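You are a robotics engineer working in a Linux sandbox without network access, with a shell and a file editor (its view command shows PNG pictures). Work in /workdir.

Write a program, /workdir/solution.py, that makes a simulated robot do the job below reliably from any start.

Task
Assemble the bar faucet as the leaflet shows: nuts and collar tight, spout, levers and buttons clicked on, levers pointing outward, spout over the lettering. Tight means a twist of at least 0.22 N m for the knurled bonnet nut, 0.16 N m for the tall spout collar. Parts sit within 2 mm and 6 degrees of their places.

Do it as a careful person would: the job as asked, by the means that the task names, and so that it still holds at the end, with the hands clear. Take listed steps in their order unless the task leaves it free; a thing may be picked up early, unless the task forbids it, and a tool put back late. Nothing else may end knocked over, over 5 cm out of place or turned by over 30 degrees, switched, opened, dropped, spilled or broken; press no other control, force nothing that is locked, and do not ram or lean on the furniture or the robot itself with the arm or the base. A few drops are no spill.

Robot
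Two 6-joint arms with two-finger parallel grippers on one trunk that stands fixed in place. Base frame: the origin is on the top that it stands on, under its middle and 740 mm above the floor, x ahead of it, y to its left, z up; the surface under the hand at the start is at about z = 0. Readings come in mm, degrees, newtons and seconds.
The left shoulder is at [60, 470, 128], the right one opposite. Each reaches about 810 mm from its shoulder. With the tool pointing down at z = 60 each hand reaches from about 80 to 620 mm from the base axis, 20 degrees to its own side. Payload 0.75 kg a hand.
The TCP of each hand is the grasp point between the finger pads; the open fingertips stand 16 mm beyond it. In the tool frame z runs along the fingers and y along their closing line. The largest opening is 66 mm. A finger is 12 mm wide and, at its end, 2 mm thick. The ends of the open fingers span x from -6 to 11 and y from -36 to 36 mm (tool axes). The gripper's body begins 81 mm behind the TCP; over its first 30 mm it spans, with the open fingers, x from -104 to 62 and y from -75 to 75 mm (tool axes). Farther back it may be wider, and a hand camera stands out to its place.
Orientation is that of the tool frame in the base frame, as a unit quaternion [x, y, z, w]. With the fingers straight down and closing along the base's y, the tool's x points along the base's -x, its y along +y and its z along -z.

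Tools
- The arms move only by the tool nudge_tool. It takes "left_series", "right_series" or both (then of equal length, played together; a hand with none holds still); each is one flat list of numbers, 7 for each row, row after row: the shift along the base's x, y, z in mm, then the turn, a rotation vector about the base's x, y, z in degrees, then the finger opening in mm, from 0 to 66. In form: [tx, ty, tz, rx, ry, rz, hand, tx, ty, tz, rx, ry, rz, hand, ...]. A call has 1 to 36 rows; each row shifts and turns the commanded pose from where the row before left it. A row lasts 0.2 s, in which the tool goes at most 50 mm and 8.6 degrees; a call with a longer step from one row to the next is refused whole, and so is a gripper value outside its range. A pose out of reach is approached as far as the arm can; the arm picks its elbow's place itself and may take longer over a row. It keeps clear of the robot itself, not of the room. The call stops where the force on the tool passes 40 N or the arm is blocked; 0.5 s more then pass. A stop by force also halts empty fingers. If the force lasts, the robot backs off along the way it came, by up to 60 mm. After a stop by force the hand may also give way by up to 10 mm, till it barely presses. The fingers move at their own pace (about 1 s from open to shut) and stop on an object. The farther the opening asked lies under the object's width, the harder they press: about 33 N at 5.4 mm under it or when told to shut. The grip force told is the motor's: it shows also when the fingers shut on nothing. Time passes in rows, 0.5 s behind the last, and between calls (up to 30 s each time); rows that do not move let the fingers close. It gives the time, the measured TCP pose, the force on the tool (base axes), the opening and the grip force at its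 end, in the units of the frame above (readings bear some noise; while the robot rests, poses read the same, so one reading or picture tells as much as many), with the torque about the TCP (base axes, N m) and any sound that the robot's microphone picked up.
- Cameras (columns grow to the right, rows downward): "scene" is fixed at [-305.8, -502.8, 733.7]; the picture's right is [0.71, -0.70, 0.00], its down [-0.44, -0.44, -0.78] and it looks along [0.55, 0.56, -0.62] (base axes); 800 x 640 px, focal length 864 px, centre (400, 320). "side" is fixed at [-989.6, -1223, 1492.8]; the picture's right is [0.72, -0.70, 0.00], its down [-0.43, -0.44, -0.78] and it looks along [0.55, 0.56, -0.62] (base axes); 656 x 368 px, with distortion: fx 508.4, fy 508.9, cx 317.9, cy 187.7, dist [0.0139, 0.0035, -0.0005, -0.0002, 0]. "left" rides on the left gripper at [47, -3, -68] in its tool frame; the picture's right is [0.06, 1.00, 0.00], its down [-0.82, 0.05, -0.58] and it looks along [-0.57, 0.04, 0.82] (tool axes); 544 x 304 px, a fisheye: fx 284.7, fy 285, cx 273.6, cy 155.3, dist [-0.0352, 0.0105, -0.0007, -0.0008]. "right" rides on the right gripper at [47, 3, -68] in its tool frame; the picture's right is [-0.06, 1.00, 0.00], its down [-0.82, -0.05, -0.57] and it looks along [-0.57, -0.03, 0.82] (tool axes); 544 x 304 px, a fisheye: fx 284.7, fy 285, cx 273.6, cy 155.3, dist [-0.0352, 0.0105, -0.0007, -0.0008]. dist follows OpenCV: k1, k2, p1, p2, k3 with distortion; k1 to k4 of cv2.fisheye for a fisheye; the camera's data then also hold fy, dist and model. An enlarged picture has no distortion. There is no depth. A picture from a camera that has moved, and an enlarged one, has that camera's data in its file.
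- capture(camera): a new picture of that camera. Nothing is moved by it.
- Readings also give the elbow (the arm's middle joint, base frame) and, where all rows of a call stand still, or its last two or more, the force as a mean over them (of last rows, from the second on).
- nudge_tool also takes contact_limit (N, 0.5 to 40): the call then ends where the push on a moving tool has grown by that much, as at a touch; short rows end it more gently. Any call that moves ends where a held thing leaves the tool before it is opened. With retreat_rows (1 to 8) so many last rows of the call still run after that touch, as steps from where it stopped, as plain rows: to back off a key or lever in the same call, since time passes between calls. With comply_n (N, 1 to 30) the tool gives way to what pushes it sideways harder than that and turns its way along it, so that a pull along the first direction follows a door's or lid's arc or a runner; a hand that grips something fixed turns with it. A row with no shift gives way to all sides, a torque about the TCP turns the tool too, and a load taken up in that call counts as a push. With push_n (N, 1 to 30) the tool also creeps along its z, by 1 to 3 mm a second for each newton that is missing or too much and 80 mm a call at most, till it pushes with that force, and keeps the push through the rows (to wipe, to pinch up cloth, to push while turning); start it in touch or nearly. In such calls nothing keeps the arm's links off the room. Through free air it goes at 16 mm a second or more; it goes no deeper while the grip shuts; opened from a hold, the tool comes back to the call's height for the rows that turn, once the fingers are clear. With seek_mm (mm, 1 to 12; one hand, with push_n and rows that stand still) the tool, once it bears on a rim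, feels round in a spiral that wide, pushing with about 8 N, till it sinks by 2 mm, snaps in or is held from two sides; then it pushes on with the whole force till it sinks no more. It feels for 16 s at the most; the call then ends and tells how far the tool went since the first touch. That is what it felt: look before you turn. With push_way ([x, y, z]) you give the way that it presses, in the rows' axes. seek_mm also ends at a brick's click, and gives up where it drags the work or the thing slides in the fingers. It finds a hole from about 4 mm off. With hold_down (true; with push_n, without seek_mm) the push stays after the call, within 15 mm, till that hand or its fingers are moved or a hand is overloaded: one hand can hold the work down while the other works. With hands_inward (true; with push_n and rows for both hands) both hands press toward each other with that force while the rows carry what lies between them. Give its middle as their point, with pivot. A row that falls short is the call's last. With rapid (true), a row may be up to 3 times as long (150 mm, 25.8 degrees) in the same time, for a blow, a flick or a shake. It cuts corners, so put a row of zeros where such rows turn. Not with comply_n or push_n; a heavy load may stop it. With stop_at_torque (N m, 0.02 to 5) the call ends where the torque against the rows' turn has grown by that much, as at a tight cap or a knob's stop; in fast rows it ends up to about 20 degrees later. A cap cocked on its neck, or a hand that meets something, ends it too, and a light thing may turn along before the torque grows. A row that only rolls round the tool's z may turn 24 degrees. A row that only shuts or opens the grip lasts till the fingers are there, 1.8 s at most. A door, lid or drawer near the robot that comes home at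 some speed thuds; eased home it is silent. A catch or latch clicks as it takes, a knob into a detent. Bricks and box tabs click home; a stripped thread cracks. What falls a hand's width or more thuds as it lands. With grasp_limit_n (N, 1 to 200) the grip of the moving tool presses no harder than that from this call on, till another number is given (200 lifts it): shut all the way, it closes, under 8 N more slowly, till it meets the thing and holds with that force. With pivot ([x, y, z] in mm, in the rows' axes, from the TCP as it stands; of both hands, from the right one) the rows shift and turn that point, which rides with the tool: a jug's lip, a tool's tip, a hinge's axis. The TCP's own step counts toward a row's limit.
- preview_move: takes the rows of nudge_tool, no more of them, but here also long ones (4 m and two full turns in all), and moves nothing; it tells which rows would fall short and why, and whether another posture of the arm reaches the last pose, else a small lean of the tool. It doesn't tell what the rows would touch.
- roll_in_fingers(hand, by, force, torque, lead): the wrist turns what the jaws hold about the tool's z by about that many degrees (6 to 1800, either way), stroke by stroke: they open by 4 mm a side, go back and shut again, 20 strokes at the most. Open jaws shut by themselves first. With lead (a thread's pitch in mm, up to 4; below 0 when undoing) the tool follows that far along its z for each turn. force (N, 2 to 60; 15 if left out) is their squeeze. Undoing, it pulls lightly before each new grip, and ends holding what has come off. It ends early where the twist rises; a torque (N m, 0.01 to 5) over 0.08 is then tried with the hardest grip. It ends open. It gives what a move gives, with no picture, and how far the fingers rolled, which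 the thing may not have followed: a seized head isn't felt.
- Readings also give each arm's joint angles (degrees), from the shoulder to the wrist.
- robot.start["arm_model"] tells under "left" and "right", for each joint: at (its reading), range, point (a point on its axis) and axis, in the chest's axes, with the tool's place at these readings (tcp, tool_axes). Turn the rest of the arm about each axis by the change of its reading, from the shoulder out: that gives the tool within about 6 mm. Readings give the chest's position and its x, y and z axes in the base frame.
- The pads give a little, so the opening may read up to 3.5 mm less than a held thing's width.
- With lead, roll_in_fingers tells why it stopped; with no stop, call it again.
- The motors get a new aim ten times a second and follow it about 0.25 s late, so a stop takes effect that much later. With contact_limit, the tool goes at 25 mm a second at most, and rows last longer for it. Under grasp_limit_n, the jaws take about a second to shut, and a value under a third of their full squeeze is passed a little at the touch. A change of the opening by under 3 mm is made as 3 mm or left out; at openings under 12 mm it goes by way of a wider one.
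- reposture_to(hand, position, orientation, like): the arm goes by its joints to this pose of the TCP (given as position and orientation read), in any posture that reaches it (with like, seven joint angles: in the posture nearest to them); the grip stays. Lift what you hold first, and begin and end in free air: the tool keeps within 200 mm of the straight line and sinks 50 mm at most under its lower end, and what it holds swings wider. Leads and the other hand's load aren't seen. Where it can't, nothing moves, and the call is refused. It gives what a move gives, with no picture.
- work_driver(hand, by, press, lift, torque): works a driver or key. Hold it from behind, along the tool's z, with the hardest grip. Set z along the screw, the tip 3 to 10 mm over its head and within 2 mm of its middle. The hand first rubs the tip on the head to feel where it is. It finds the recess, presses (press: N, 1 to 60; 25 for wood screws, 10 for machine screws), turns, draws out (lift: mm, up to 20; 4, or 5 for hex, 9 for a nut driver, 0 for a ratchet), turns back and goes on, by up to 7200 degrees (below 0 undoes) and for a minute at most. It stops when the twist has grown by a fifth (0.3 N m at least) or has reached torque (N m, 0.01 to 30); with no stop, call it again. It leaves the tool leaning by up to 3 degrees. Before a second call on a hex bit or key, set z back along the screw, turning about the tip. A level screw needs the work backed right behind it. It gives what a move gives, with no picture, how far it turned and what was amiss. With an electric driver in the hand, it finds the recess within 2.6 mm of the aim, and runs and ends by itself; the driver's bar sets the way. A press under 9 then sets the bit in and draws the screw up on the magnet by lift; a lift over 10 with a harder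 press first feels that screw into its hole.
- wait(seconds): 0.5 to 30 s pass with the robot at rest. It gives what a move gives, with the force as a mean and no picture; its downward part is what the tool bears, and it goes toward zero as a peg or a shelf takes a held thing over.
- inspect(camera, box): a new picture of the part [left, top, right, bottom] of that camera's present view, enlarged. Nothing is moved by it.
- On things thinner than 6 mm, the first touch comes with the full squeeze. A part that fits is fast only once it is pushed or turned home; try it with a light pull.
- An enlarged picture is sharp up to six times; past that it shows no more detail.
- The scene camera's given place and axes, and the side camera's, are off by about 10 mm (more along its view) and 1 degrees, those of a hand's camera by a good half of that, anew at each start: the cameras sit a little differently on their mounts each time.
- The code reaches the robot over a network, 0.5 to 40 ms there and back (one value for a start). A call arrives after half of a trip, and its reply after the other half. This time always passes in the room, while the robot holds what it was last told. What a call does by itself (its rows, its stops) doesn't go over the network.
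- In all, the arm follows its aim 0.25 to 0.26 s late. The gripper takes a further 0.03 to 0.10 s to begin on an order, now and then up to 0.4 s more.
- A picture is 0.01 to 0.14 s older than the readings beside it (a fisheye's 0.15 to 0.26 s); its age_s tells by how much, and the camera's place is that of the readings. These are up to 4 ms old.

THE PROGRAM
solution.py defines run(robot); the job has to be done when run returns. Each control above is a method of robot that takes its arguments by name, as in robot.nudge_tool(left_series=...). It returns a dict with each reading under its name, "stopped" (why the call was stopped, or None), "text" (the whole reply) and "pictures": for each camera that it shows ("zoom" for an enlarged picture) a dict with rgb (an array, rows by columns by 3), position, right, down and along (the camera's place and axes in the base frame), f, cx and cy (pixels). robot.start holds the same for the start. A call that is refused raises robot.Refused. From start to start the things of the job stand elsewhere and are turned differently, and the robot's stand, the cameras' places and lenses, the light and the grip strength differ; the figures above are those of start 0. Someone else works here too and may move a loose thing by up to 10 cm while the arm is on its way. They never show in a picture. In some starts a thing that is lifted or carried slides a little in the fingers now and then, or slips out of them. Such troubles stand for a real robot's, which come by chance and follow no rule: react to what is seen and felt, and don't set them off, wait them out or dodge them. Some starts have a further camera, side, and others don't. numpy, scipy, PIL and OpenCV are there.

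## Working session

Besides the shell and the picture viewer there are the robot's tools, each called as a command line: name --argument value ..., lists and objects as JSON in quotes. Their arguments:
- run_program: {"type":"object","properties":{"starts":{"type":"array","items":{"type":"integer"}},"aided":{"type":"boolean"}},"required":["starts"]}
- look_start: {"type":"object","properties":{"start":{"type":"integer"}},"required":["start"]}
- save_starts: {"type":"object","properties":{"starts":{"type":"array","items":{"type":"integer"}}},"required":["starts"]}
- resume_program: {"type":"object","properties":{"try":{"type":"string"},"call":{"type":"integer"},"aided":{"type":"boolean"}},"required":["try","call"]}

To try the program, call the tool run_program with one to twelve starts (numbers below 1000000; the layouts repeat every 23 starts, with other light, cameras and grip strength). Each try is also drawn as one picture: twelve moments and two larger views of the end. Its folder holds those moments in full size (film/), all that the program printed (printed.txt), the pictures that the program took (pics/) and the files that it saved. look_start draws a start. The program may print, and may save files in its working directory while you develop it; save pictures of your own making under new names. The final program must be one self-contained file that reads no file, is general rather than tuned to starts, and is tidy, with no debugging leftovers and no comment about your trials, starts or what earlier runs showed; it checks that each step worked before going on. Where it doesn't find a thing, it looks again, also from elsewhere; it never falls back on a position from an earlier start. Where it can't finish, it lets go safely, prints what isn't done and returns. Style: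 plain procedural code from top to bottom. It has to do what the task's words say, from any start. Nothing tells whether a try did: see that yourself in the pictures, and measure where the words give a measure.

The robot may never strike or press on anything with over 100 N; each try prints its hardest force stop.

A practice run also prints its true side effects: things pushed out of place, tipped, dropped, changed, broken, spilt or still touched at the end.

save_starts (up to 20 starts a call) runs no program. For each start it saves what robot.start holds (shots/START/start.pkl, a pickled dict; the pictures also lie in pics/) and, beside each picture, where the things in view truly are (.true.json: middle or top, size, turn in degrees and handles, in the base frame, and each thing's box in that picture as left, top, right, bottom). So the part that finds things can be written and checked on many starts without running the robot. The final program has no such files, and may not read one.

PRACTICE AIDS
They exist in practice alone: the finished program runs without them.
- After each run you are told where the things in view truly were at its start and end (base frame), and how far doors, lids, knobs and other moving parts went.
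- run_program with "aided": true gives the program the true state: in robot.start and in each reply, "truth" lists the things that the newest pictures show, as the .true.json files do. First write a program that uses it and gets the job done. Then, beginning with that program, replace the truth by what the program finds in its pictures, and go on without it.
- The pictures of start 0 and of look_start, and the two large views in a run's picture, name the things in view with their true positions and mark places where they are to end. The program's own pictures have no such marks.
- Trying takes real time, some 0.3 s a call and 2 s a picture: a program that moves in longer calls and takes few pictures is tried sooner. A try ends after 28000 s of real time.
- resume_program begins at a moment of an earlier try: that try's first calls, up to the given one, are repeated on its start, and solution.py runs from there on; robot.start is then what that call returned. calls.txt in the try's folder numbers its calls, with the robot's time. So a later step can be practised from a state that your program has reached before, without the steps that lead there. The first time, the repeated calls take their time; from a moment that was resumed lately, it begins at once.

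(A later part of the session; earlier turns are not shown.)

run_program --starts '[100,101,102,103,104,105,106,107,108,109,110,111]'

```text
start 100: the program ran to its end; ended at 1584 s after 1037 calls; force stops 0; side effects: none; picture: runs/041_start100/film.png
truly, at the start (base frame, mm): brass tap body middle [274.0, -36.0, 36.0], turned -86.0 degrees; chrome deck cover middle [372.0, 298.0, 18.0], turned 92.0 degrees; seat seal middle [158.0, 138.0, 5.0], turned -68.0 degrees; seat seal middle [132.0, 259.0, 5.0], turned -31.0 degrees; seat seal middle [100.0, 150.0, 5.0], turned 52.0 degrees; valve cartridge middle [303.0, 252.0, 33.0], turned -90.0 degrees; valve cartridge middle [177.0, 259.0, 23.0], turned -66.0 degrees; knurled bonnet nut middle [188.0, -262.0, 26.0], turned -70.0 degrees; knurled bonnet nut middle [421.0, -123.0, 16.0], turned 134.0 degrees; tall spout collar middle [103.0, -292.0, 18.0], turned 135.0 degrees; red banded lever middle [265.0, -242.0, 24.0], turned -90.0 degrees; blue banded lever middle [271.0, -457.0, 14.0], turned -22.0 degrees; index button middle [385.0, -205.0, 16.0], turned -90.0 degrees; index button middle [385.0, -265.0, 16.0], turned -90.0 degrees; gooseneck spout middle [330.0, -350.0, 100.0], turned -90.0 degrees; valve parts board middle [313.0, 207.0, 5.0], turned -90.0 degrees
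truly, at the end (base frame, mm): brass tap body middle [271.0, -38.0, 36.0], turned -86.0 degrees; chrome deck cover middle [271.0, -38.0, 44.0], turned 94.0 degrees; seat seal middle [267.0, 12.0, 51.0], turned -56.0 degrees; seat seal middle [271.0, -37.0, 51.0], turned 120.0 degrees; valve cartridge middle [267.0, 12.0, 80.0], turned -148.0 degrees; valve cartridge middle [274.0, -88.0, 80.0], turned -49.0 degrees; knurled bonnet nut middle [274.0, -89.0, 70.0], turned -78.0 degrees; knurled bonnet nut middle [267.0, 13.0, 70.0], turned 128.0 degrees; tall spout collar middle [271.0, -38.0, 76.0], turned -74.0 degrees; red banded lever middle [266.0, 37.0, 101.0], turned -86.0 degrees; blue banded lever middle [275.0, -113.0, 101.0], turned -87.0 degrees; index button middle [267.0, 13.0, 116.0], turned -70.0 degrees; index button middle [274.0, -89.0, 116.0], turned -57.0 degrees; gooseneck spout middle [230.0, -41.0, 146.0], turned -86.0 degrees; spout parts board middle [290.0, -280.0, 27.0], turned -90.0 degrees; valve parts board middle [313.0, 207.0, 5.0], turned -90.0 degrees
inject ('cartridge', 'lift') [295. 246.  68.]
#308 cart1: the cartridge slipped out of the fingers (w 6.5)
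inject ('lever', 'bring_over') [ 249. -233.  168.]
#732 leve1: the lever slipped out of the fingers (w 0.0)
inject ('spout', 'lift') [ 352. -369.  140.]
#941 spou0: the spout slipped out of the fingers (w 0.0)
The faucet is assembled.
calls 1037 pics 387 real 2153 cpu 264

start 101: the program ran to its end; ended at 3133 s after 2121 calls; force stops 132, the hardest at 40 N; side effects: none; picture: runs/041_start101/film.png
truly, at the start (base frame, mm): brass tap body middle [325.0, 10.0, 36.0], turned -90.0 degrees; chrome deck cover middle [446.0, 91.0, 14.0], turned -94.0 degrees; seat seal middle [504.0, 261.0, 5.0], turned 116.0 degrees; seat seal middle [89.0, 92.0, 5.0], turned -6.0 degrees; seat seal middle [230.0, 83.0, 5.0], turned -150.0 degrees; valve cartridge middle [325.0, 305.0, 33.0], turned -90.0 degrees; valve cartridge middle [169.0, 274.0, 23.0], turned -89.0 degrees; knurled bonnet nut middle [383.0, -373.0, 16.0], turned -146.0 degrees; knurled bonnet nut middle [492.0, -275.0, 16.0], turned 120.0 degrees; tall spout collar middle [290.0, -391.0, 18.0], turned -117.0 degrees; red banded lever middle [310.0, -202.0, 24.0], turned -90.0 degrees; blue banded lever middle [451.0, -47.0, 14.0], turned -36.0 degrees; index button middle [430.0, -165.0, 16.0], turned -90.0 degrees; index button middle [430.0, -225.0, 16.0], turned -90.0 degrees; gooseneck spout middle [375.0, -310.0, 100.0], turned -90.0 degrees; spout parts board middle [335.0, -240.0, 27.0], turned -90.0 degrees
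truly, at the end (base frame, mm): brass tap body middle [321.0, 13.0, 36.0], turned -90.0 degrees; chrome deck cover middle [320.0, 14.0, 44.0], turned 90.0 degrees; seat seal middle [322.0, 13.0, 51.0], turned -37.0 degrees; seat seal middle [321.0, 64.0, 51.0], turned 150.0 degrees; valve cartridge middle [321.0, 64.0, 80.0], turned -119.0 degrees; valve cartridge middle [321.0, -38.0, 80.0], turned -133.0 degrees; knurled bonnet nut middle [321.0, -38.0, 70.0], turned -22.0 degrees; knurled bonnet nut middle [321.0, 64.0, 70.0], turned -87.0 degrees; tall spout collar middle [321.0, 13.0, 76.0], turned 85.0 degrees; red banded lever middle [321.0, 89.0, 101.0], turned -90.0 degrees; blue banded lever middle [321.0, -62.0, 101.0], turned -90.0 degrees; index button middle [321.0, 64.0, 116.0], turned -29.0 degrees; index button middle [430.0, -225.0, 16.0], turned -90.0 degrees; gooseneck spout middle [375.0, -306.0, 100.0], turned -92.0 degrees; valve parts board middle [335.0, 260.0, 5.0], turned -90.0 degrees; spout parts board middle [335.0, -240.0, 27.0], turned -90.0 degrees
#184 cove0: there is no room to mount the cover as it is held
inject ('nut', 'lift') [ 492. -268.   36.]
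#438 nut1: the nut slipped out of the fingers (w 33.0)
inject ('button', 'bring_over') [289.  47. 155.]
#926 butt1: the button slipped out of the fingers (w 0.0)
#1066 butt1: the button does not come home
#1172 butt1: the button does not come home
#1278 butt1: the button does not come home
#1383 butt1: the button does not come home
#1486 butt1: the button does not come home
#1590 butt1: the button does not come home
#1694 butt1: the button does not come home
#1801 butt1: the button does not come home
#1905 butt1: the button does not come home
#2010 butt1: the button does not come home
#2114 butt1: the button does not come home
Not done: the red button at the hot port, the blue button at the cold port, the spout at the middle port.
calls 2121 pics 564 real 3649 cpu 306

start 102: the program ran to its end; ended at 1926 s after 1335 calls; force stops 1, the hardest at 40 N; side effects: none; picture: runs/041_start102/film.png
truly, at the start (base frame, mm): brass tap body middle [301.0, 6.0, 36.0], turned -83.0 degrees; chrome deck cover middle [429.0, 264.0, 18.0], turned 113.0 degrees; seat seal middle [453.0, 64.0, 5.0], turned -79.0 degrees; seat seal middle [292.0, 279.0, 15.0], turned -106.0 degrees; seat seal middle [364.0, 175.0, 15.0], turned 39.0 degrees; valve cartridge middle [322.0, 324.0, 33.0], turned -83.0 degrees; valve cartridge middle [413.0, -94.0, 23.0], turned -168.0 degrees; knurled bonnet nut middle [244.0, -400.0, 16.0], turned 153.0 degrees; knurled bonnet nut middle [175.0, -133.0, 16.0], turned 117.0 degrees; tall spout collar middle [166.0, -237.0, 18.0], turned -164.0 degrees; red banded lever middle [310.0, -202.0, 24.0], turned -90.0 degrees; blue banded lever middle [370.0, -208.0, 24.0], turned -90.0 degrees; index button middle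 [430.0, -165.0, 16.0], turned -90.0 degrees; index button middle [430.0, -225.0, 16.0], turned -90.0 degrees; gooseneck spout middle [375.0, -310.0, 100.0], turned -90.0 degrees; spout parts board middle [335.0, -240.0, 27.0], turned -90.0 degrees
truly, at the end (base frame, mm): brass tap body middle [299.0, 8.0, 36.0], turned -83.0 degrees; chrome deck cover middle [299.0, 7.0, 44.0], turned -83.0 degrees; seat seal middle [299.0, 8.0, 51.0], turned -21.0 degrees; seat seal middle [293.0, 58.0, 51.0], turned -64.0 degrees; seat seal middle [305.0, -43.0, 51.0], turned -1.0 degrees; valve cartridge middle [293.0, 58.0, 80.0], turned -107.0 degrees; valve cartridge middle [305.0, -43.0, 80.0], turned -131.0 degrees; knurled bonnet nut middle [305.0, -43.0, 70.0], turned -138.0 degrees; knurled bonnet nut middle [293.0, 58.0, 70.0], turned 129.0 degrees; tall spout collar middle [299.0, 8.0, 76.0], turned 44.0 degrees; red banded lever middle [289.0, 83.0, 101.0], turned -82.0 degrees; blue banded lever middle [309.0, -67.0, 101.0], turned -83.0 degrees; index button middle [293.0, 58.0, 116.0], turned -39.0 degrees; index button middle [305.0, -43.0, 116.0], turned -68.0 degrees; gooseneck spout middle [258.0, 4.0, 146.0], turned -84.0 degrees; spout parts board middle [335.0, -240.0, 27.0], turned -90.0 degrees
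inject ('cover', 'bring_over') [257.  29. 131.]
#181 cove0: the cover slipped out of the fingers (w 0.0)
inject ('collar', 'lift') [ 169. -254.   50.]
#687 coll0: the collar slipped out of the fingers (w 0.0)
#693 coll0: the right arm was held up on its way
inject ('spout', 'bring_over') [ 411. -327.  208.]
#1153 spou0: the spout slipped out of the fingers (w 0.0)
#1180 spou0: the spout is no longer there
The faucet is assembled.
calls 1335 pics 527 real 2734 cpu 350

start 103: the program ran to its end; ended at 1793 s after 1180 calls; force stops 0; side effects: none; picture: runs/041_start103/film.png
truly, at the start (base frame, mm): brass tap body middle [325.0, 10.0, 36.0], turned -90.0 degrees; chrome deck cover middle [433.0, 236.0, 18.0], turned -65.0 degrees; seat seal middle [241.0, 422.0, 5.0], turned 108.0 degrees; seat seal middle [445.0, 351.0, 15.0], turned 60.0 degrees; seat seal middle [463.0, 23.0, 5.0], turned -101.0 degrees; valve cartridge middle [325.0, 305.0, 33.0], turned -90.0 degrees; valve cartridge middle [418.0, 122.0, 23.0], turned 110.0 degrees; knurled bonnet nut middle [420.0, -386.0, 16.0], turned -118.0 degrees; knurled bonnet nut middle [224.0, -281.0, 26.0], turned -176.0 degrees; tall spout collar middle [378.0, -236.0, 28.0], turned -19.0 degrees; red banded lever middle [310.0, -202.0, 24.0], turned -90.0 degrees; blue banded lever middle [272.0, -385.0, 11.0], turned -77.0 degrees; index button middle [430.0, -165.0, 16.0], turned -90.0 degrees; index button middle [430.0, -225.0, 16.0], turned -90.0 degrees; gooseneck spout middle [375.0, -310.0, 100.0], turned -90.0 degrees; spout parts board middle [335.0, -240.0, 27.0], turned -90.0 degrees
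truly, at the end (base frame, mm): brass tap body middle [322.0, 9.0, 36.0], turned -91.0 degrees; chrome deck cover middle [322.0, 9.0, 44.0], turned -91.0 degrees; seat seal middle [323.0, 60.0, 51.0], turned 13.0 degrees; seat seal middle [322.0, 10.0, 51.0], turned -122.0 degrees; valve cartridge middle [321.0, -42.0, 80.0], turned 34.0 degrees; knurled bonnet nut middle [321.0, -42.0, 70.0], turned -28.0 degrees; knurled bonnet nut middle [323.0, 60.0, 70.0], turned -159.0 degrees; tall spout collar middle [322.0, 9.0, 76.0], turned 80.0 degrees; red banded lever middle [323.0, 85.0, 101.0], turned -91.0 degrees; blue banded lever middle [321.0, -66.0, 101.0], turned -90.0 degrees; index button middle [323.0, 60.0, 116.0], turned -77.0 degrees; index button middle [321.0, -42.0, 116.0], turned -74.0 degrees; gooseneck spout middle [281.0, 11.0, 146.0], turned -93.0 degrees; valve parts board middle [335.0, 260.0, 5.0], turned -90.0 degrees; spout parts board middle [334.0, -240.0, 27.0], turned -90.0 degrees
inject ('seal', 'bring_over') [439. 339. 128.]
#219 seal1: the seal slipped out of the fingers (w 0.0)
inject ('lever', 'lift') [ 315. -225.   45.]
#771 leve1: the lever slipped out of the fingers (w 26.9)
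inject ('spout', 'bring_over') [ 418. -318.  208.]
#1025 spou0: the spout slipped out of the fingers (w 0.0)
The faucet is assembled.
calls 1180 pics 415 real 2576 cpu 335

start 104: the program ran to its end; ended at 2102 s after 1396 calls; force stops 0; side effects: none; picture: runs/041_start104/film.png
truly, at the start (base frame, mm): brass tap body middle [318.0, 15.0, 36.0], turned -86.0 degrees; chrome deck cover middle [421.0, 253.0, 18.0], turned 78.0 degrees; seat seal middle [425.0, 113.0, 5.0], turned 176.0 degrees; seat seal middle [330.0, 403.0, 5.0], turned 102.0 degrees; seat seal middle [222.0, 266.0, 15.0], turned 82.0 degrees; valve cartridge middle [332.0, 314.0, 33.0], turned -93.0 degrees; valve cartridge middle [200.0, 212.0, 23.0], turned -17.0 degrees; knurled bonnet nut middle [507.0, -263.0, 16.0], turned 57.0 degrees; knurled bonnet nut middle [455.0, -42.0, 16.0], turned -178.0 degrees; tall spout collar middle [250.0, -408.0, 18.0], turned -23.0 degrees; red banded lever middle [312.0, -197.0, 24.0], turned -90.0 degrees; blue banded lever middle [414.0, -380.0, 14.0], turned 21.0 degrees; index button middle [432.0, -159.0, 16.0], turned -90.0 degrees; index button middle [432.0, -219.0, 16.0], turned -90.0 degrees; gooseneck spout middle [377.0, -304.0, 100.0], turned -90.0 degrees; spout parts board middle [337.0, -234.0, 27.0], turned -90.0 degrees
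truly, at the end (base frame, mm): brass tap body middle [312.0, 17.0, 36.0], turned -84.0 degrees; chrome deck cover middle [312.0, 16.0, 44.0], turned 96.0 degrees; seat seal middle [317.0, -33.0, 51.0], turned -9.0 degrees; valve cartridge middle [306.0, 68.0, 80.0], turned -117.0 degrees; valve cartridge middle [317.0, -33.0, 80.0], turned 35.0 degrees; knurled bonnet nut middle [317.0, -34.0, 70.0], turned 95.0 degrees; knurled bonnet nut middle [306.0, 67.0, 70.0], turned -170.0 degrees; tall spout collar middle [312.0, 17.0, 76.0], turned 94.0 degrees; red banded lever middle [304.0, 92.0, 101.0], turned -84.0 degrees; blue banded lever middle [319.0, -58.0, 101.0], turned -85.0 degrees; index button middle [306.0, 67.0, 116.0], turned -74.0 degrees; index button middle [317.0, -34.0, 116.0], turned -73.0 degrees; gooseneck spout middle [271.0, 12.0, 146.0], turned -84.0 degrees; valve parts board middle [339.0, 269.0, 5.0], turned -93.0 degrees; spout parts board middle [332.0, -212.0, 27.0], turned -93.0 degrees; leaflet middle [600.0, 42.0, 133.0], turned -90.0 degrees
#310 cart1: the cartridge is no longer there
inject ('cartridge', 'bring_over') [206. 203. 127.]
#344 cart1: the cartridge slipped out of the fingers (w 0.0)
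inject ('button', 'lift') [ 431. -166.   48.]
#1028 butt1: the button slipped out of the fingers (w 0.2)
inject ('spout', 'lift') [ 413. -325.  138.]
#1180 spou0: the spout slipped out of the fingers (w 13.7)
The faucet is assembled.
calls 1396 pics 598 real 3090 cpu 503

start 105: the program ran to its end; ended at 1889 s after 1562 calls; force stops 0; side effects: none; picture: runs/041_start105/film.png
truly, at the start (base frame, mm): brass tap body middle [323.0, -3.0, 36.0], turned -89.0 degrees; chrome deck cover middle [398.0, 217.0, 18.0], turned -151.0 degrees; seat seal middle [267.0, 211.0, 15.0], turned -61.0 degrees; seat seal middle [324.0, 445.0, 5.0], turned 66.0 degrees; seat seal middle [147.0, 64.0, 5.0], turned -176.0 degrees; valve cartridge middle [325.0, 305.0, 33.0], turned -90.0 degrees; valve cartridge middle [518.0, 340.0, 10.0], turned -90.0 degrees; knurled bonnet nut middle [225.0, -110.0, 16.0], turned -77.0 degrees; knurled bonnet nut middle [443.0, -105.0, 16.0], turned -66.0 degrees; tall spout collar middle [420.0, -388.0, 18.0], turned 129.0 degrees; red banded lever middle [310.0, -202.0, 24.0], turned -90.0 degrees; blue banded lever middle [155.0, -331.0, 14.0], turned 160.0 degrees; index button middle [430.0, -165.0, 16.0], turned -90.0 degrees; index button middle [430.0, -225.0, 16.0], turned -90.0 degrees; gooseneck spout middle [375.0, -310.0, 100.0], turned -90.0 degrees; valve parts board middle [335.0, 260.0, 5.0], turned -90.0 degrees
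truly, at the end (base frame, mm): brass tap body middle [323.0, -3.0, 36.0], turned -89.0 degrees; chrome deck cover middle [233.0, -7.0, 25.0], turned 87.0 degrees; seat seal middle [267.0, 211.0, 15.0], turned -61.0 degrees; seat seal middle [324.0, 445.0, 5.0], turned 66.0 degrees; seat seal middle [147.0, 64.0, 5.0], turned -176.0 degrees; valve cartridge middle [325.0, 305.0, 33.0], turned -90.0 degrees; valve cartridge middle [518.0, 340.0, 10.0], turned -90.0 degrees; knurled bonnet nut middle [225.0, -110.0, 16.0], turned -77.0 degrees; knurled bonnet nut middle [443.0, -105.0, 16.0], turned -66.0 degrees; tall spout collar middle [420.0, -388.0, 18.0], turned 129.0 degrees; red banded lever middle [310.0, -202.0, 24.0], turned -90.0 degrees; blue banded lever middle [155.0, -331.0, 14.0], turned 160.0 degrees; index button middle [430.0, -165.0, 16.0], turned -90.0 degrees; index button middle [430.0, -225.0, 16.0], turned -90.0 degrees; gooseneck spout middle [375.0, -310.0, 100.0], turned -90.0 degrees; valve parts board middle [335.0, 260.0, 5.0], turned -90.0 degrees
inject ('cover', 'bring_over') [260.   1. 132.]
#180 cove0: the cover slipped out of the fingers (w 0.0)
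#334 cove0: no cover is to be seen
#456 cove0: no cover is to be seen
#577 cove0: no cover is to be seen
#701 cove0: no cover is to be seen
#822 cove0: no cover is to be seen
#944 cove0: no cover is to be seen
#1069 cove0: no cover is to be seen
#1192 cove0: no cover is to be seen
#1310 cove0: no cover is to be seen
#1435 cove0: no cover is to be seen
#1555 cove0: no cover is to be seen
Not done: the cover at the middle port, the seal at the hot port, the seal at the middle port, the seal at the cold port, the cartridge at the hot port, the cartridge at the cold port, the nut at the hot port, the nut at the cold port, the collar at the middle port, the red lever at the hot port, the blue lever at the cold port, the red button at the hot port, the blue button at the cold port, the spout at the middle port.
calls 1562 pics 1067 real 3150 cpu 650

start 106: the program ran to its end; ended at 1796 s after 1139 calls; force stops 0; side effects: none; picture: runs/041_start106/film.png
truly, at the start (base frame, mm): brass tap body middle [273.0, 4.0, 36.0], turned -87.0 degrees; chrome deck cover middle [384.0, 287.0, 18.0], turned -19.0 degrees; seat seal middle [376.0, -65.0, 5.0], turned -87.0 degrees; seat seal middle [328.0, 204.0, 15.0], turned -2.0 degrees; seat seal middle [388.0, 108.0, 5.0], turned 4.0 degrees; valve cartridge middle [275.0, 305.0, 33.0], turned -90.0 degrees; valve cartridge middle [175.0, -18.0, 23.0], turned 172.0 degrees; knurled bonnet nut middle [283.0, -403.0, 16.0], turned -103.0 degrees; knurled bonnet nut middle [433.0, -281.0, 16.0], turned -166.0 degrees; tall spout collar middle [182.0, -194.0, 28.0], turned -101.0 degrees; red banded lever middle [260.0, -202.0, 24.0], turned -90.0 degrees; blue banded lever middle [135.0,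 -272.0, 14.0], turned 71.0 degrees; index button middle [380.0, -165.0, 16.0], turned -90.0 degrees; index button middle [380.0, -225.0, 16.0], turned -90.0 degrees; gooseneck spout middle [325.0, -310.0, 100.0], turned -90.0 degrees; spout parts board middle [285.0, -240.0, 27.0], turned -90.0 degrees
truly, at the end (base frame, mm): brass tap body middle [262.0, 10.0, 36.0], turned -81.0 degrees; chrome deck cover middle [262.0, 9.0, 44.0], turned -82.0 degrees; seat seal middle [263.0, 10.0, 51.0], turned -21.0 degrees; seat seal middle [255.0, 60.0, 51.0], turned -37.0 degrees; seat seal middle [270.0, -40.0, 51.0], turned -112.0 degrees; valve cartridge middle [255.0, 60.0, 80.0], turned -111.0 degrees; valve cartridge middle [270.0, -40.0, 80.0], turned -134.0 degrees; knurled bonnet nut middle [270.0, -40.0, 70.0], turned -31.0 degrees; knurled bonnet nut middle [255.0, 60.0, 70.0], turned 102.0 degrees; tall spout collar middle [262.0, 10.0, 76.0], turned -43.0 degrees; red banded lever middle [251.0, 85.0, 101.0], turned -82.0 degrees; blue banded lever middle [274.0, -65.0, 101.0], turned -81.0 degrees; index button middle [255.0, 60.0, 116.0], turned 174.0 degrees; index button middle [270.0, -40.0, 116.0], turned -65.0 degrees; gooseneck spout middle [221.0, 4.0, 146.0], turned -82.0 degrees; spout parts board middle [284.0, -240.0, 27.0], turned -90.0 degrees
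inject ('seal', 'bring_over') [325. 205. 114.]
#227 seal1: the seal slipped out of the fingers (w 0.0)
#303 seal-1: the seal is no longer there
inject ('collar', 'lift') [ 180. -173.   37.]
#618 coll0: the collar slipped out of the fingers (w 33.2)
inject ('spout', 'bring_over') [ 313. -161.  207.]
#997 spou0: the spout slipped out of the fingers (w 0.0)
#1028 spou0: the spout is no longer there
The faucet is assembled.
calls 1139 pics 436 real 2516 cpu 335

start 107: the program ran to its end; ended at 3496 s after 2049 calls; force stops 2, the hardest at 40 N; side effects: none; picture: runs/041_start107/film.png
truly, at the start (base frame, mm): brass tap body middle [299.0, -36.0, 36.0], turned -88.0 degrees; chrome deck cover middle [400.0, 323.0, 18.0], turned -67.0 degrees; seat seal middle [429.0, 61.0, 5.0], turned -80.0 degrees; seat seal middle [196.0, -140.0, 5.0], turned -162.0 degrees; seat seal middle [1.0, 87.0, 5.0], turned 28.0 degrees; valve cartridge middle [294.0, 280.0, 33.0], turned -96.0 degrees; valve cartridge middle [163.0, -40.0, 23.0], turned -35.0 degrees; knurled bonnet nut middle [424.0, -36.0, 16.0], turned -8.0 degrees; knurled bonnet nut middle [421.0, -99.0, 16.0], turned -53.0 degrees; tall spout collar middle [107.0, -297.0, 18.0], turned -89.0 degrees; red banded lever middle [260.0, -252.0, 24.0], turned -90.0 degrees; blue banded lever middle [396.0, -444.0, 14.0], turned -29.0 degrees; index button middle [380.0, -215.0, 16.0], turned -90.0 degrees; index button middle [380.0, -275.0, 16.0], turned -90.0 degrees; gooseneck spout middle [325.0, -360.0, 100.0], turned -90.0 degrees; leaflet middle [559.0, -52.0, 133.0], turned -90.0 degrees
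truly, at the end (base frame, mm): brass tap body middle [298.0, -36.0, 36.0], turned -89.0 degrees; chrome deck cover middle [297.0, -37.0, 44.0], turned 91.0 degrees; seat seal middle [299.0, -87.0, 51.0], turned -56.0 degrees; seat seal middle [298.0, -36.0, 51.0], turned -138.0 degrees; seat seal middle [296.0, 14.0, 51.0], turned 86.0 degrees; valve cartridge middle [296.0, 15.0, 80.0], turned -134.0 degrees; valve cartridge middle [299.0, -87.0, 80.0], turned -48.0 degrees; knurled bonnet nut middle [296.0, 15.0, 70.0], turned -64.0 degrees; knurled bonnet nut middle [299.0, -87.0, 70.0], turned -124.0 degrees; tall spout collar middle [298.0, -36.0, 76.0], turned -87.0 degrees; red banded lever middle [296.0, 40.0, 101.0], turned -89.0 degrees; blue banded lever middle [299.0, -111.0, 101.0], turned -89.0 degrees; index button middle [296.0, 15.0, 116.0], turned -133.0 degrees; index button middle [299.0, -87.0, 116.0], turned -58.0 degrees; gooseneck spout middle [256.0, -35.0, 146.0], turned -91.0 degrees; spout parts board middle [285.0, -290.0, 27.0], turned -90.0 degrees
#208 seal1: the seal is no longer there
#221 seal1: the right arm was held up on its way
inject ('cartridge', 'bring_over') [294. 168. 128.]
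#366 cart1: the cartridge slipped out of the fingers (w 0.0)
#372 cart1: the cartridge is no longer there
inject ('lever', 'lift') [ 259. -274.   53.]
#757 leve1: the lever slipped out of the fingers (w 0.0)
inject ('spout', 'bring_over') [ 348. -300.  212.]
#979 spou0: the spout slipped out of the fingers (w 0.0)
#1030 spou0: the spout is no longer there
#1075 spou0: the spout is no longer there
#1247 spou0: the spout is no longer there
#1414 spou0: the spout is no longer there
#1584 spou0: the spout is no longer there
#1636 spou0: the spout is no longer there
#1680 spou0: the spout is no longer there
#1837 spou0: the spout is no longer there
#1879 spou0: the spout is no longer there
#1931 spou0: the spout is no longer there
The faucet is assembled.
calls 2049 pics 1120 real 4860 cpu 1336

start 108: the program ran to its end; ended at 1902 s after 1192 calls; force stops 0; side effects: none; picture: runs/041_start108/film.png
truly, at the start (base frame, mm): brass tap body middle [277.0, -36.0, 36.0], turned -94.0 degrees; chrome deck cover middle [388.0, 290.0, 18.0], turned -84.0 degrees; seat seal middle [124.0, 139.0, 5.0], turned -77.0 degrees; seat seal middle [140.0, 68.0, 5.0], turned 139.0 degrees; seat seal middle [151.0, -133.0, 5.0], turned 21.0 degrees; valve cartridge middle [275.0, 255.0, 33.0], turned -90.0 degrees; valve cartridge middle [166.0, 341.0, 23.0], turned -55.0 degrees; knurled bonnet nut middle [237.0, -430.0, 16.0], turned 10.0 degrees; knurled bonnet nut middle [462.0, -302.0, 16.0], turned -114.0 degrees; tall spout collar middle [180.0, -389.0, 28.0], turned -92.0 degrees; red banded lever middle [268.0, -246.0, 24.0], turned -88.0 degrees; blue banded lever middle [328.0, -249.0, 24.0], turned -88.0 degrees; index button middle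 [387.0, -204.0, 16.0], turned -88.0 degrees; index button middle [389.0, -264.0, 16.0], turned -88.0 degrees; gooseneck spout middle [337.0, -352.0, 100.0], turned -88.0 degrees; leaflet middle [556.0, -13.0, 133.0], turned -87.0 degrees
truly, at the end (base frame, mm): brass tap body middle [275.0, -33.0, 36.0], turned -94.0 degrees; chrome deck cover middle [275.0, -32.0, 44.0], turned -94.0 degrees; seat seal middle [278.0, 18.0, 51.0], turned -60.0 degrees; seat seal middle [272.0, -84.0, 51.0], turned 122.0 degrees; seat seal middle [275.0, -34.0, 51.0], turned -2.0 degrees; valve cartridge middle [279.0, 18.0, 80.0], turned -92.0 degrees; valve cartridge middle [272.0, -84.0, 80.0], turned 135.0 degrees; knurled bonnet nut middle [279.0, 17.0, 70.0], turned -168.0 degrees; knurled bonnet nut middle [272.0, -84.0, 70.0], turned 18.0 degrees; tall spout collar middle [275.0, -33.0, 76.0], turned -112.0 degrees; red banded lever middle [280.0, 42.0, 101.0], turned -94.0 degrees; blue banded lever middle [270.0, -109.0, 101.0], turned -94.0 degrees; index button middle [279.0, 17.0, 116.0], turned -34.0 degrees; index button middle [272.0, -84.0, 116.0], turned -62.0 degrees; gooseneck spout middle [234.0, -31.0, 146.0], turned -93.0 degrees; spout parts board middle [293.0, -283.0, 27.0], turned -88.0 degrees
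#296 cart1: the cartridge is no longer there
inject ('nut', 'bring_over') [339. -93. 146.]
#392 nut1: the nut slipped out of the fingers (w 0.0)
inject ('button', 'lift') [ 381. -206.   35.]
#866 butt1: the button slipped out of the fingers (w 0.0)
inject ('spout', 'lift') [ 368. -366.  137.]
#986 spou0: the spout slipped out of the fingers (w 13.5)
The faucet is assembled.
calls 1192 pics 480 real 2829 cpu 410

start 109: the program ran to its end; ended at 2954 s after 1745 calls; force stops 0; side effects: none; picture: runs/041_start109/film.png
truly, at the start (base frame, mm): brass tap body middle [325.0, 5.0, 36.0], turned -88.0 degrees; chrome deck cover middle [383.0, 313.0, 18.0], turned 94.0 degrees; seat seal middle [449.0, 418.0, 5.0], turned -76.0 degrees; seat seal middle [232.0, 323.0, 15.0], turned -85.0 degrees; seat seal middle [430.0, 74.0, 5.0], turned 39.0 degrees; valve cartridge middle [313.0, 301.0, 33.0], turned -95.0 degrees; valve cartridge middle [483.0, 287.0, 23.0], turned -118.0 degrees; knurled bonnet nut middle [215.0, -93.0, 16.0], turned -118.0 degrees; knurled bonnet nut middle [190.0, -377.0, 16.0], turned -20.0 degrees; tall spout collar middle [497.0, -291.0, 18.0], turned -16.0 degrees; red banded lever middle [310.0, -202.0, 24.0], turned -90.0 degrees; blue banded lever middle [239.0, -298.0, 24.0], turned 120.0 degrees; index button middle [430.0, -165.0, 16.0], turned -90.0 degrees; index button middle [430.0, -225.0, 16.0], turned -90.0 degrees; gooseneck spout middle [375.0, -310.0, 100.0], turned -90.0 degrees; spout parts board middle [335.0, -240.0, 27.0], turned -90.0 degrees
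truly, at the end (base frame, mm): brass tap body middle [323.0, 8.0, 36.0], turned -87.0 degrees; chrome deck cover middle [322.0, 9.0, 44.0], turned -87.0 degrees; seat seal middle [325.0, -42.0, 51.0], turned -149.0 degrees; seat seal middle [321.0, 59.0, 51.0], turned -105.0 degrees; seat seal middle [323.0, 8.0, 51.0], turned 34.0 degrees; valve cartridge middle [320.0, 59.0, 80.0], turned -122.0 degrees; valve cartridge middle [325.0, -43.0, 80.0], turned 138.0 degrees; knurled bonnet nut middle [320.0, 59.0, 70.0], turned -82.0 degrees; knurled bonnet nut middle [325.0, -43.0, 70.0], turned -165.0 degrees; tall spout collar middle [323.0, 8.0, 76.0], turned 154.0 degrees; red banded lever middle [319.0, 84.0, 101.0], turned -87.0 degrees; blue banded lever middle [326.0, -67.0, 101.0], turned -87.0 degrees; index button middle [320.0, 59.0, 116.0], turned -42.0 degrees; index button middle [325.0, -43.0, 116.0], turned -73.0 degrees; gooseneck spout middle [282.0, 5.0, 146.0], turned -86.0 degrees; spout parts board middle [336.0, -240.0, 27.0], turned -90.0 degrees
inject ('cover', 'lift') [375. 307.  58.]
#186 cove0: the cover slipped out of the fingers (w 0.0)
inject ('collar', 'bring_over') [305.  12. 165.]
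#723 coll0: the collar slipped out of the fingers (w 0.0)
#733 coll0: the collar is not on its spot
#762 coll0: the collar slipped out of the fingers
inject ('spout', 'bring_over') [ 390. -289.  211.]
#1094 spou0: the spout slipped out of the fingers (w 0.0)
#1146 spou0: the spout is no longer there
#1196 spou0: the spout is no longer there
#1241 spou0: the spout is no longer there
#1305 spou0: the spout is no longer there
#1472 spou0: the spout is no longer there
The faucet is assembled.
calls 1745 pics 846 real 3949 cpu 919

start 110: the program ran to its end; ended at 1915 s after 1207 calls; force stops 8, the hardest at 40 N; side effects: none; picture: runs/041_start110/film.png
truly, at the start (base frame, mm): brass tap body middle [295.0, -39.0, 36.0], turned -93.0 degrees; chrome deck cover middle [447.0, 138.0, 16.0], turned 99.0 degrees; seat seal middle [85.0, 178.0, 5.0], turned -119.0 degrees; seat seal middle [538.0, 238.0, 5.0], turned 84.0 degrees; seat seal middle [385.0, 308.0, 15.0], turned 148.0 degrees; valve cartridge middle [310.0, 263.0, 33.0], turned -87.0 degrees; valve cartridge middle [460.0, -31.0, 23.0], turned -168.0 degrees; knurled bonnet nut middle [317.0, -442.0, 16.0], turned -107.0 degrees; knurled bonnet nut middle [443.0, -164.0, 21.0], turned -117.0 degrees; tall spout collar middle [253.0, -255.0, 28.0], turned -82.0 degrees; red banded lever middle [310.0, -252.0, 24.0], turned -90.0 degrees; blue banded lever middle [446.0, -448.0, 14.0], turned -8.0 degrees; index button middle [430.0, -215.0, 16.0], turned -90.0 degrees; index button middle [430.0, -275.0, 16.0], turned -90.0 degrees; gooseneck spout middle [375.0, -360.0, 100.0], turned -90.0 degrees; spout parts board middle [335.0, -290.0, 27.0], turned -90.0 degrees
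truly, at the end (base frame, mm): brass tap body middle [293.0, -38.0, 36.0], turned -93.0 degrees; chrome deck cover middle [293.0, -37.0, 44.0], turned 87.0 degrees; seat seal middle [294.0, -38.0, 51.0], turned 178.0 degrees; valve cartridge middle [296.0, 14.0, 80.0], turned -106.0 degrees; valve cartridge middle [291.0, -88.0, 80.0], turned -157.0 degrees; knurled bonnet nut middle [291.0, -88.0, 70.0], turned -16.0 degrees; knurled bonnet nut middle [296.0, 13.0, 70.0], turned -146.0 degrees; tall spout collar middle [293.0, -38.0, 76.0], turned -99.0 degrees; red banded lever middle [297.0, 38.0, 101.0], turned -93.0 degrees; blue banded lever middle [289.0, -113.0, 101.0], turned -94.0 degrees; index button middle [296.0, 13.0, 116.0], turned -64.0 degrees; index button middle [291.0, -88.0, 116.0], turned -53.0 degrees; gooseneck spout middle [355.0, -69.0, 30.0], turned -20.0 degrees; spout parts board middle [335.0, -290.0, 27.0], turned -90.0 degrees; valve parts board middle [322.0, 218.0, 5.0], turned -87.0 degrees; leaflet middle [612.0, -67.0, 133.0], turned -92.0 degrees
#181 cove0: there is no room to mount the cover as it is held
inject ('seal', 'lift') [398. 304.  48.]
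#251 seal1: the seal slipped out of the fingers (w 0.0)
#323 seal-1: the seal is no longer there
inject ('lever', 'bring_over') [ 311. -117.  168.]
#751 leve1: the lever slipped out of the fingers (w 0.0)
inject ('spout', 'bring_over') [ 360. -216.  214.]
#1032 spou0: the spout slipped out of the fingers (w 0.0)
#1057 spou0: the spout is no longer there
#1074 spou0: the right arm was held up on its way
#1075 spou0: the right arm was held up on its way
#1076 spou0: the right arm was held up on its way
#1087 spou0: the spout is no longer there
#1103 spou0: the right arm was held up on its way
#1109 spou0: the spout is no longer there
#1120 spou0: the right arm was held up on its way
#1126 spou0: the spout is no longer there
#1136 spou0: the right arm was held up on its way
#1148 spou0: the spout is no longer there
#1191 spou0: the spout is no longer there
#1201 spou0: the right arm was held up on its way
Not done: the spout at the middle port.
calls 1207 pics 487 real 2705 cpu 369

start 111: the program ran to its end; ended at 1942 s after 1266 calls; force stops 0; side effects: none; picture: runs/041_start111/film.png
truly, at the start (base frame, mm): brass tap body middle [314.0, 14.0, 36.0], turned -89.0 degrees; chrome deck cover middle [291.0, 216.0, 18.0], turned -27.0 degrees; seat seal middle [115.0, 162.0, 5.0], turned -151.0 degrees; seat seal middle [277.0, 312.0, 15.0], turned -76.0 degrees; seat seal middle [158.0, 70.0, 5.0], turned -94.0 degrees; valve cartridge middle [323.0, 312.0, 33.0], turned -89.0 degrees; valve cartridge middle [407.0, 437.0, 10.0], turned -158.0 degrees; knurled bonnet nut middle [401.0, -388.0, 17.0], turned -174.0 degrees; knurled bonnet nut middle [194.0, -119.0, 20.0], turned -77.0 degrees; tall spout collar middle [204.0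, -388.0, 18.0], turned -47.0 degrees; red banded lever middle [310.0, -202.0, 24.0], turned -90.0 degrees; blue banded lever middle [432.0, 98.0, 14.0], turned 74.0 degrees; index button middle [430.0, -165.0, 16.0], turned -90.0 degrees; index button middle [430.0, -225.0, 16.0], turned -90.0 degrees; gooseneck spout middle [375.0, -310.0, 100.0], turned -90.0 degrees; valve parts board middle [334.0, 267.0, 5.0], turned -89.0 degrees
truly, at the end (base frame, mm): brass tap body middle [311.0, 12.0, 36.0], turned -90.0 degrees; chrome deck cover middle [311.0, 13.0, 44.0], turned -90.0 degrees; seat seal middle [311.0, -38.0, 51.0], turned 60.0 degrees; seat seal middle [310.0, 63.0, 51.0], turned -123.0 degrees; seat seal middle [312.0, 13.0, 51.0], turned -64.0 degrees; valve cartridge middle [311.0, 64.0, 80.0], turned -144.0 degrees; valve cartridge middle [312.0, -38.0, 80.0], turned -175.0 degrees; knurled bonnet nut middle [311.0, -38.0, 70.0], turned -160.0 degrees; knurled bonnet nut middle [311.0, 63.0, 70.0], turned -29.0 degrees; tall spout collar middle [311.0, 12.0, 76.0], turned 105.0 degrees; red banded lever middle [311.0, 88.0, 101.0], turned -90.0 degrees; blue banded lever middle [311.0, -63.0, 101.0], turned -90.0 degrees; index button middle [311.0, 63.0, 116.0], turned -44.0 degrees; index button middle [311.0, -38.0, 116.0], turned -61.0 degrees; gooseneck spout middle [270.0, 12.0, 146.0], turned -90.0 degrees; valve parts board middle [334.0, 267.0, 5.0], turned -89.0 degrees
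inject ('cartridge', 'lift') [336. 311.  68.]
#299 cart1: the cartridge slipped out of the fingers (w 6.7)
#433 nut1: the nut is no longer there
inject ('button', 'bring_over') [203.  14. 130.]
#925 butt1: the button slipped out of the fingers (w 0.0)
#932 butt1: the button is no longer there
inject ('spout', 'bring_over') [ 423. -325.  210.]
#1179 spou0: the spout slipped out of the fingers (w 0.0)
The faucet is assembled.
calls 1266 pics 507 real 2738 cpu 374
```

```bash
cd /workdir; ls; ls src dev; wc -l src/*.py; ls runs | tail -15
```

```text
dev
lg
m0.png
m1.png
m2.png
mk
pics
runs
shots
solution.py
src
start0
tr
dev:
Tb_scene1.pkl
_rs.py
a1.py
a2.py
a3.py
a4.py
a5.py
a6.py
a7.py
a8.py
a9.py
armx.py
b1.py
b2.py
b3.py
b4.py
b5.py
b6.py
b7.py
ba.py
br.py
br2.py
c1.py
c2.py
c25.py
c3.py
c4.py
c5.py
c6.py
cal.py
cal006.pkl
cfit.py
ck.py
cs.py
d1.py
d2.py
d3.py
dist.py
dz.py
e1.py
e2.py
e3.py
e4.py
e5.py
ed.py
f1.py
f2.py
f3.py
f4.py
f5.py
f6.py
few.py
fm.py
g1.py
g2.py
g3.py
g4.py
g5.py
gather.py
harness.py
harness_old.py
id3.py
idt.py
jr.py
kin.py
mc.py
mcs.py
mf.py
mo.py
ms.py
mv.py
off.py
off_old.py
oldcal.pkl
pf.py
pfit.py
ph.py
pl.py
plot.py
pr.py
pr2.py
rel.py
rr.py
rs.py
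show.py
sp.py
sp2.py
sv.py
t1.py
th.py
v1.py
v2.py
vis.py
w3.py
wl.py
ws.py
ws2.py
ws3.py
x1.py
x2.py
x3.py
x4.py
x5.py
x6.py
x7.py
x8.py
xdrop.py
xlib.py
xprobe.py

src:
00_head.py
10_geometry.py
20_arm.py
30_vision.py
40_models.py
45_parts.py
50_calibrate.py
60_plan.py
65_survey.py
70_handle.py
80_mount.py
90_run.py
   25 src/00_head.py
   59 src/10_geometry.py
  227 src/20_arm.py
  305 src/30_vision.py
   35 src/40_models.py
   98 src/45_parts.py
  136 src/50_calibrate.py
  141 src/60_plan.py
  310 src/65_survey.py
  283 src/70_handle.py
  356 src/80_mount.py
  122 src/90_run.py
 2097 total
040_start59
040_start65
040_start68
041_start100
041_start101
041_start102
041_start103
041_start104
041_start105
041_start106
041_start107
041_start108
041_start109
041_start110
041_start111
```

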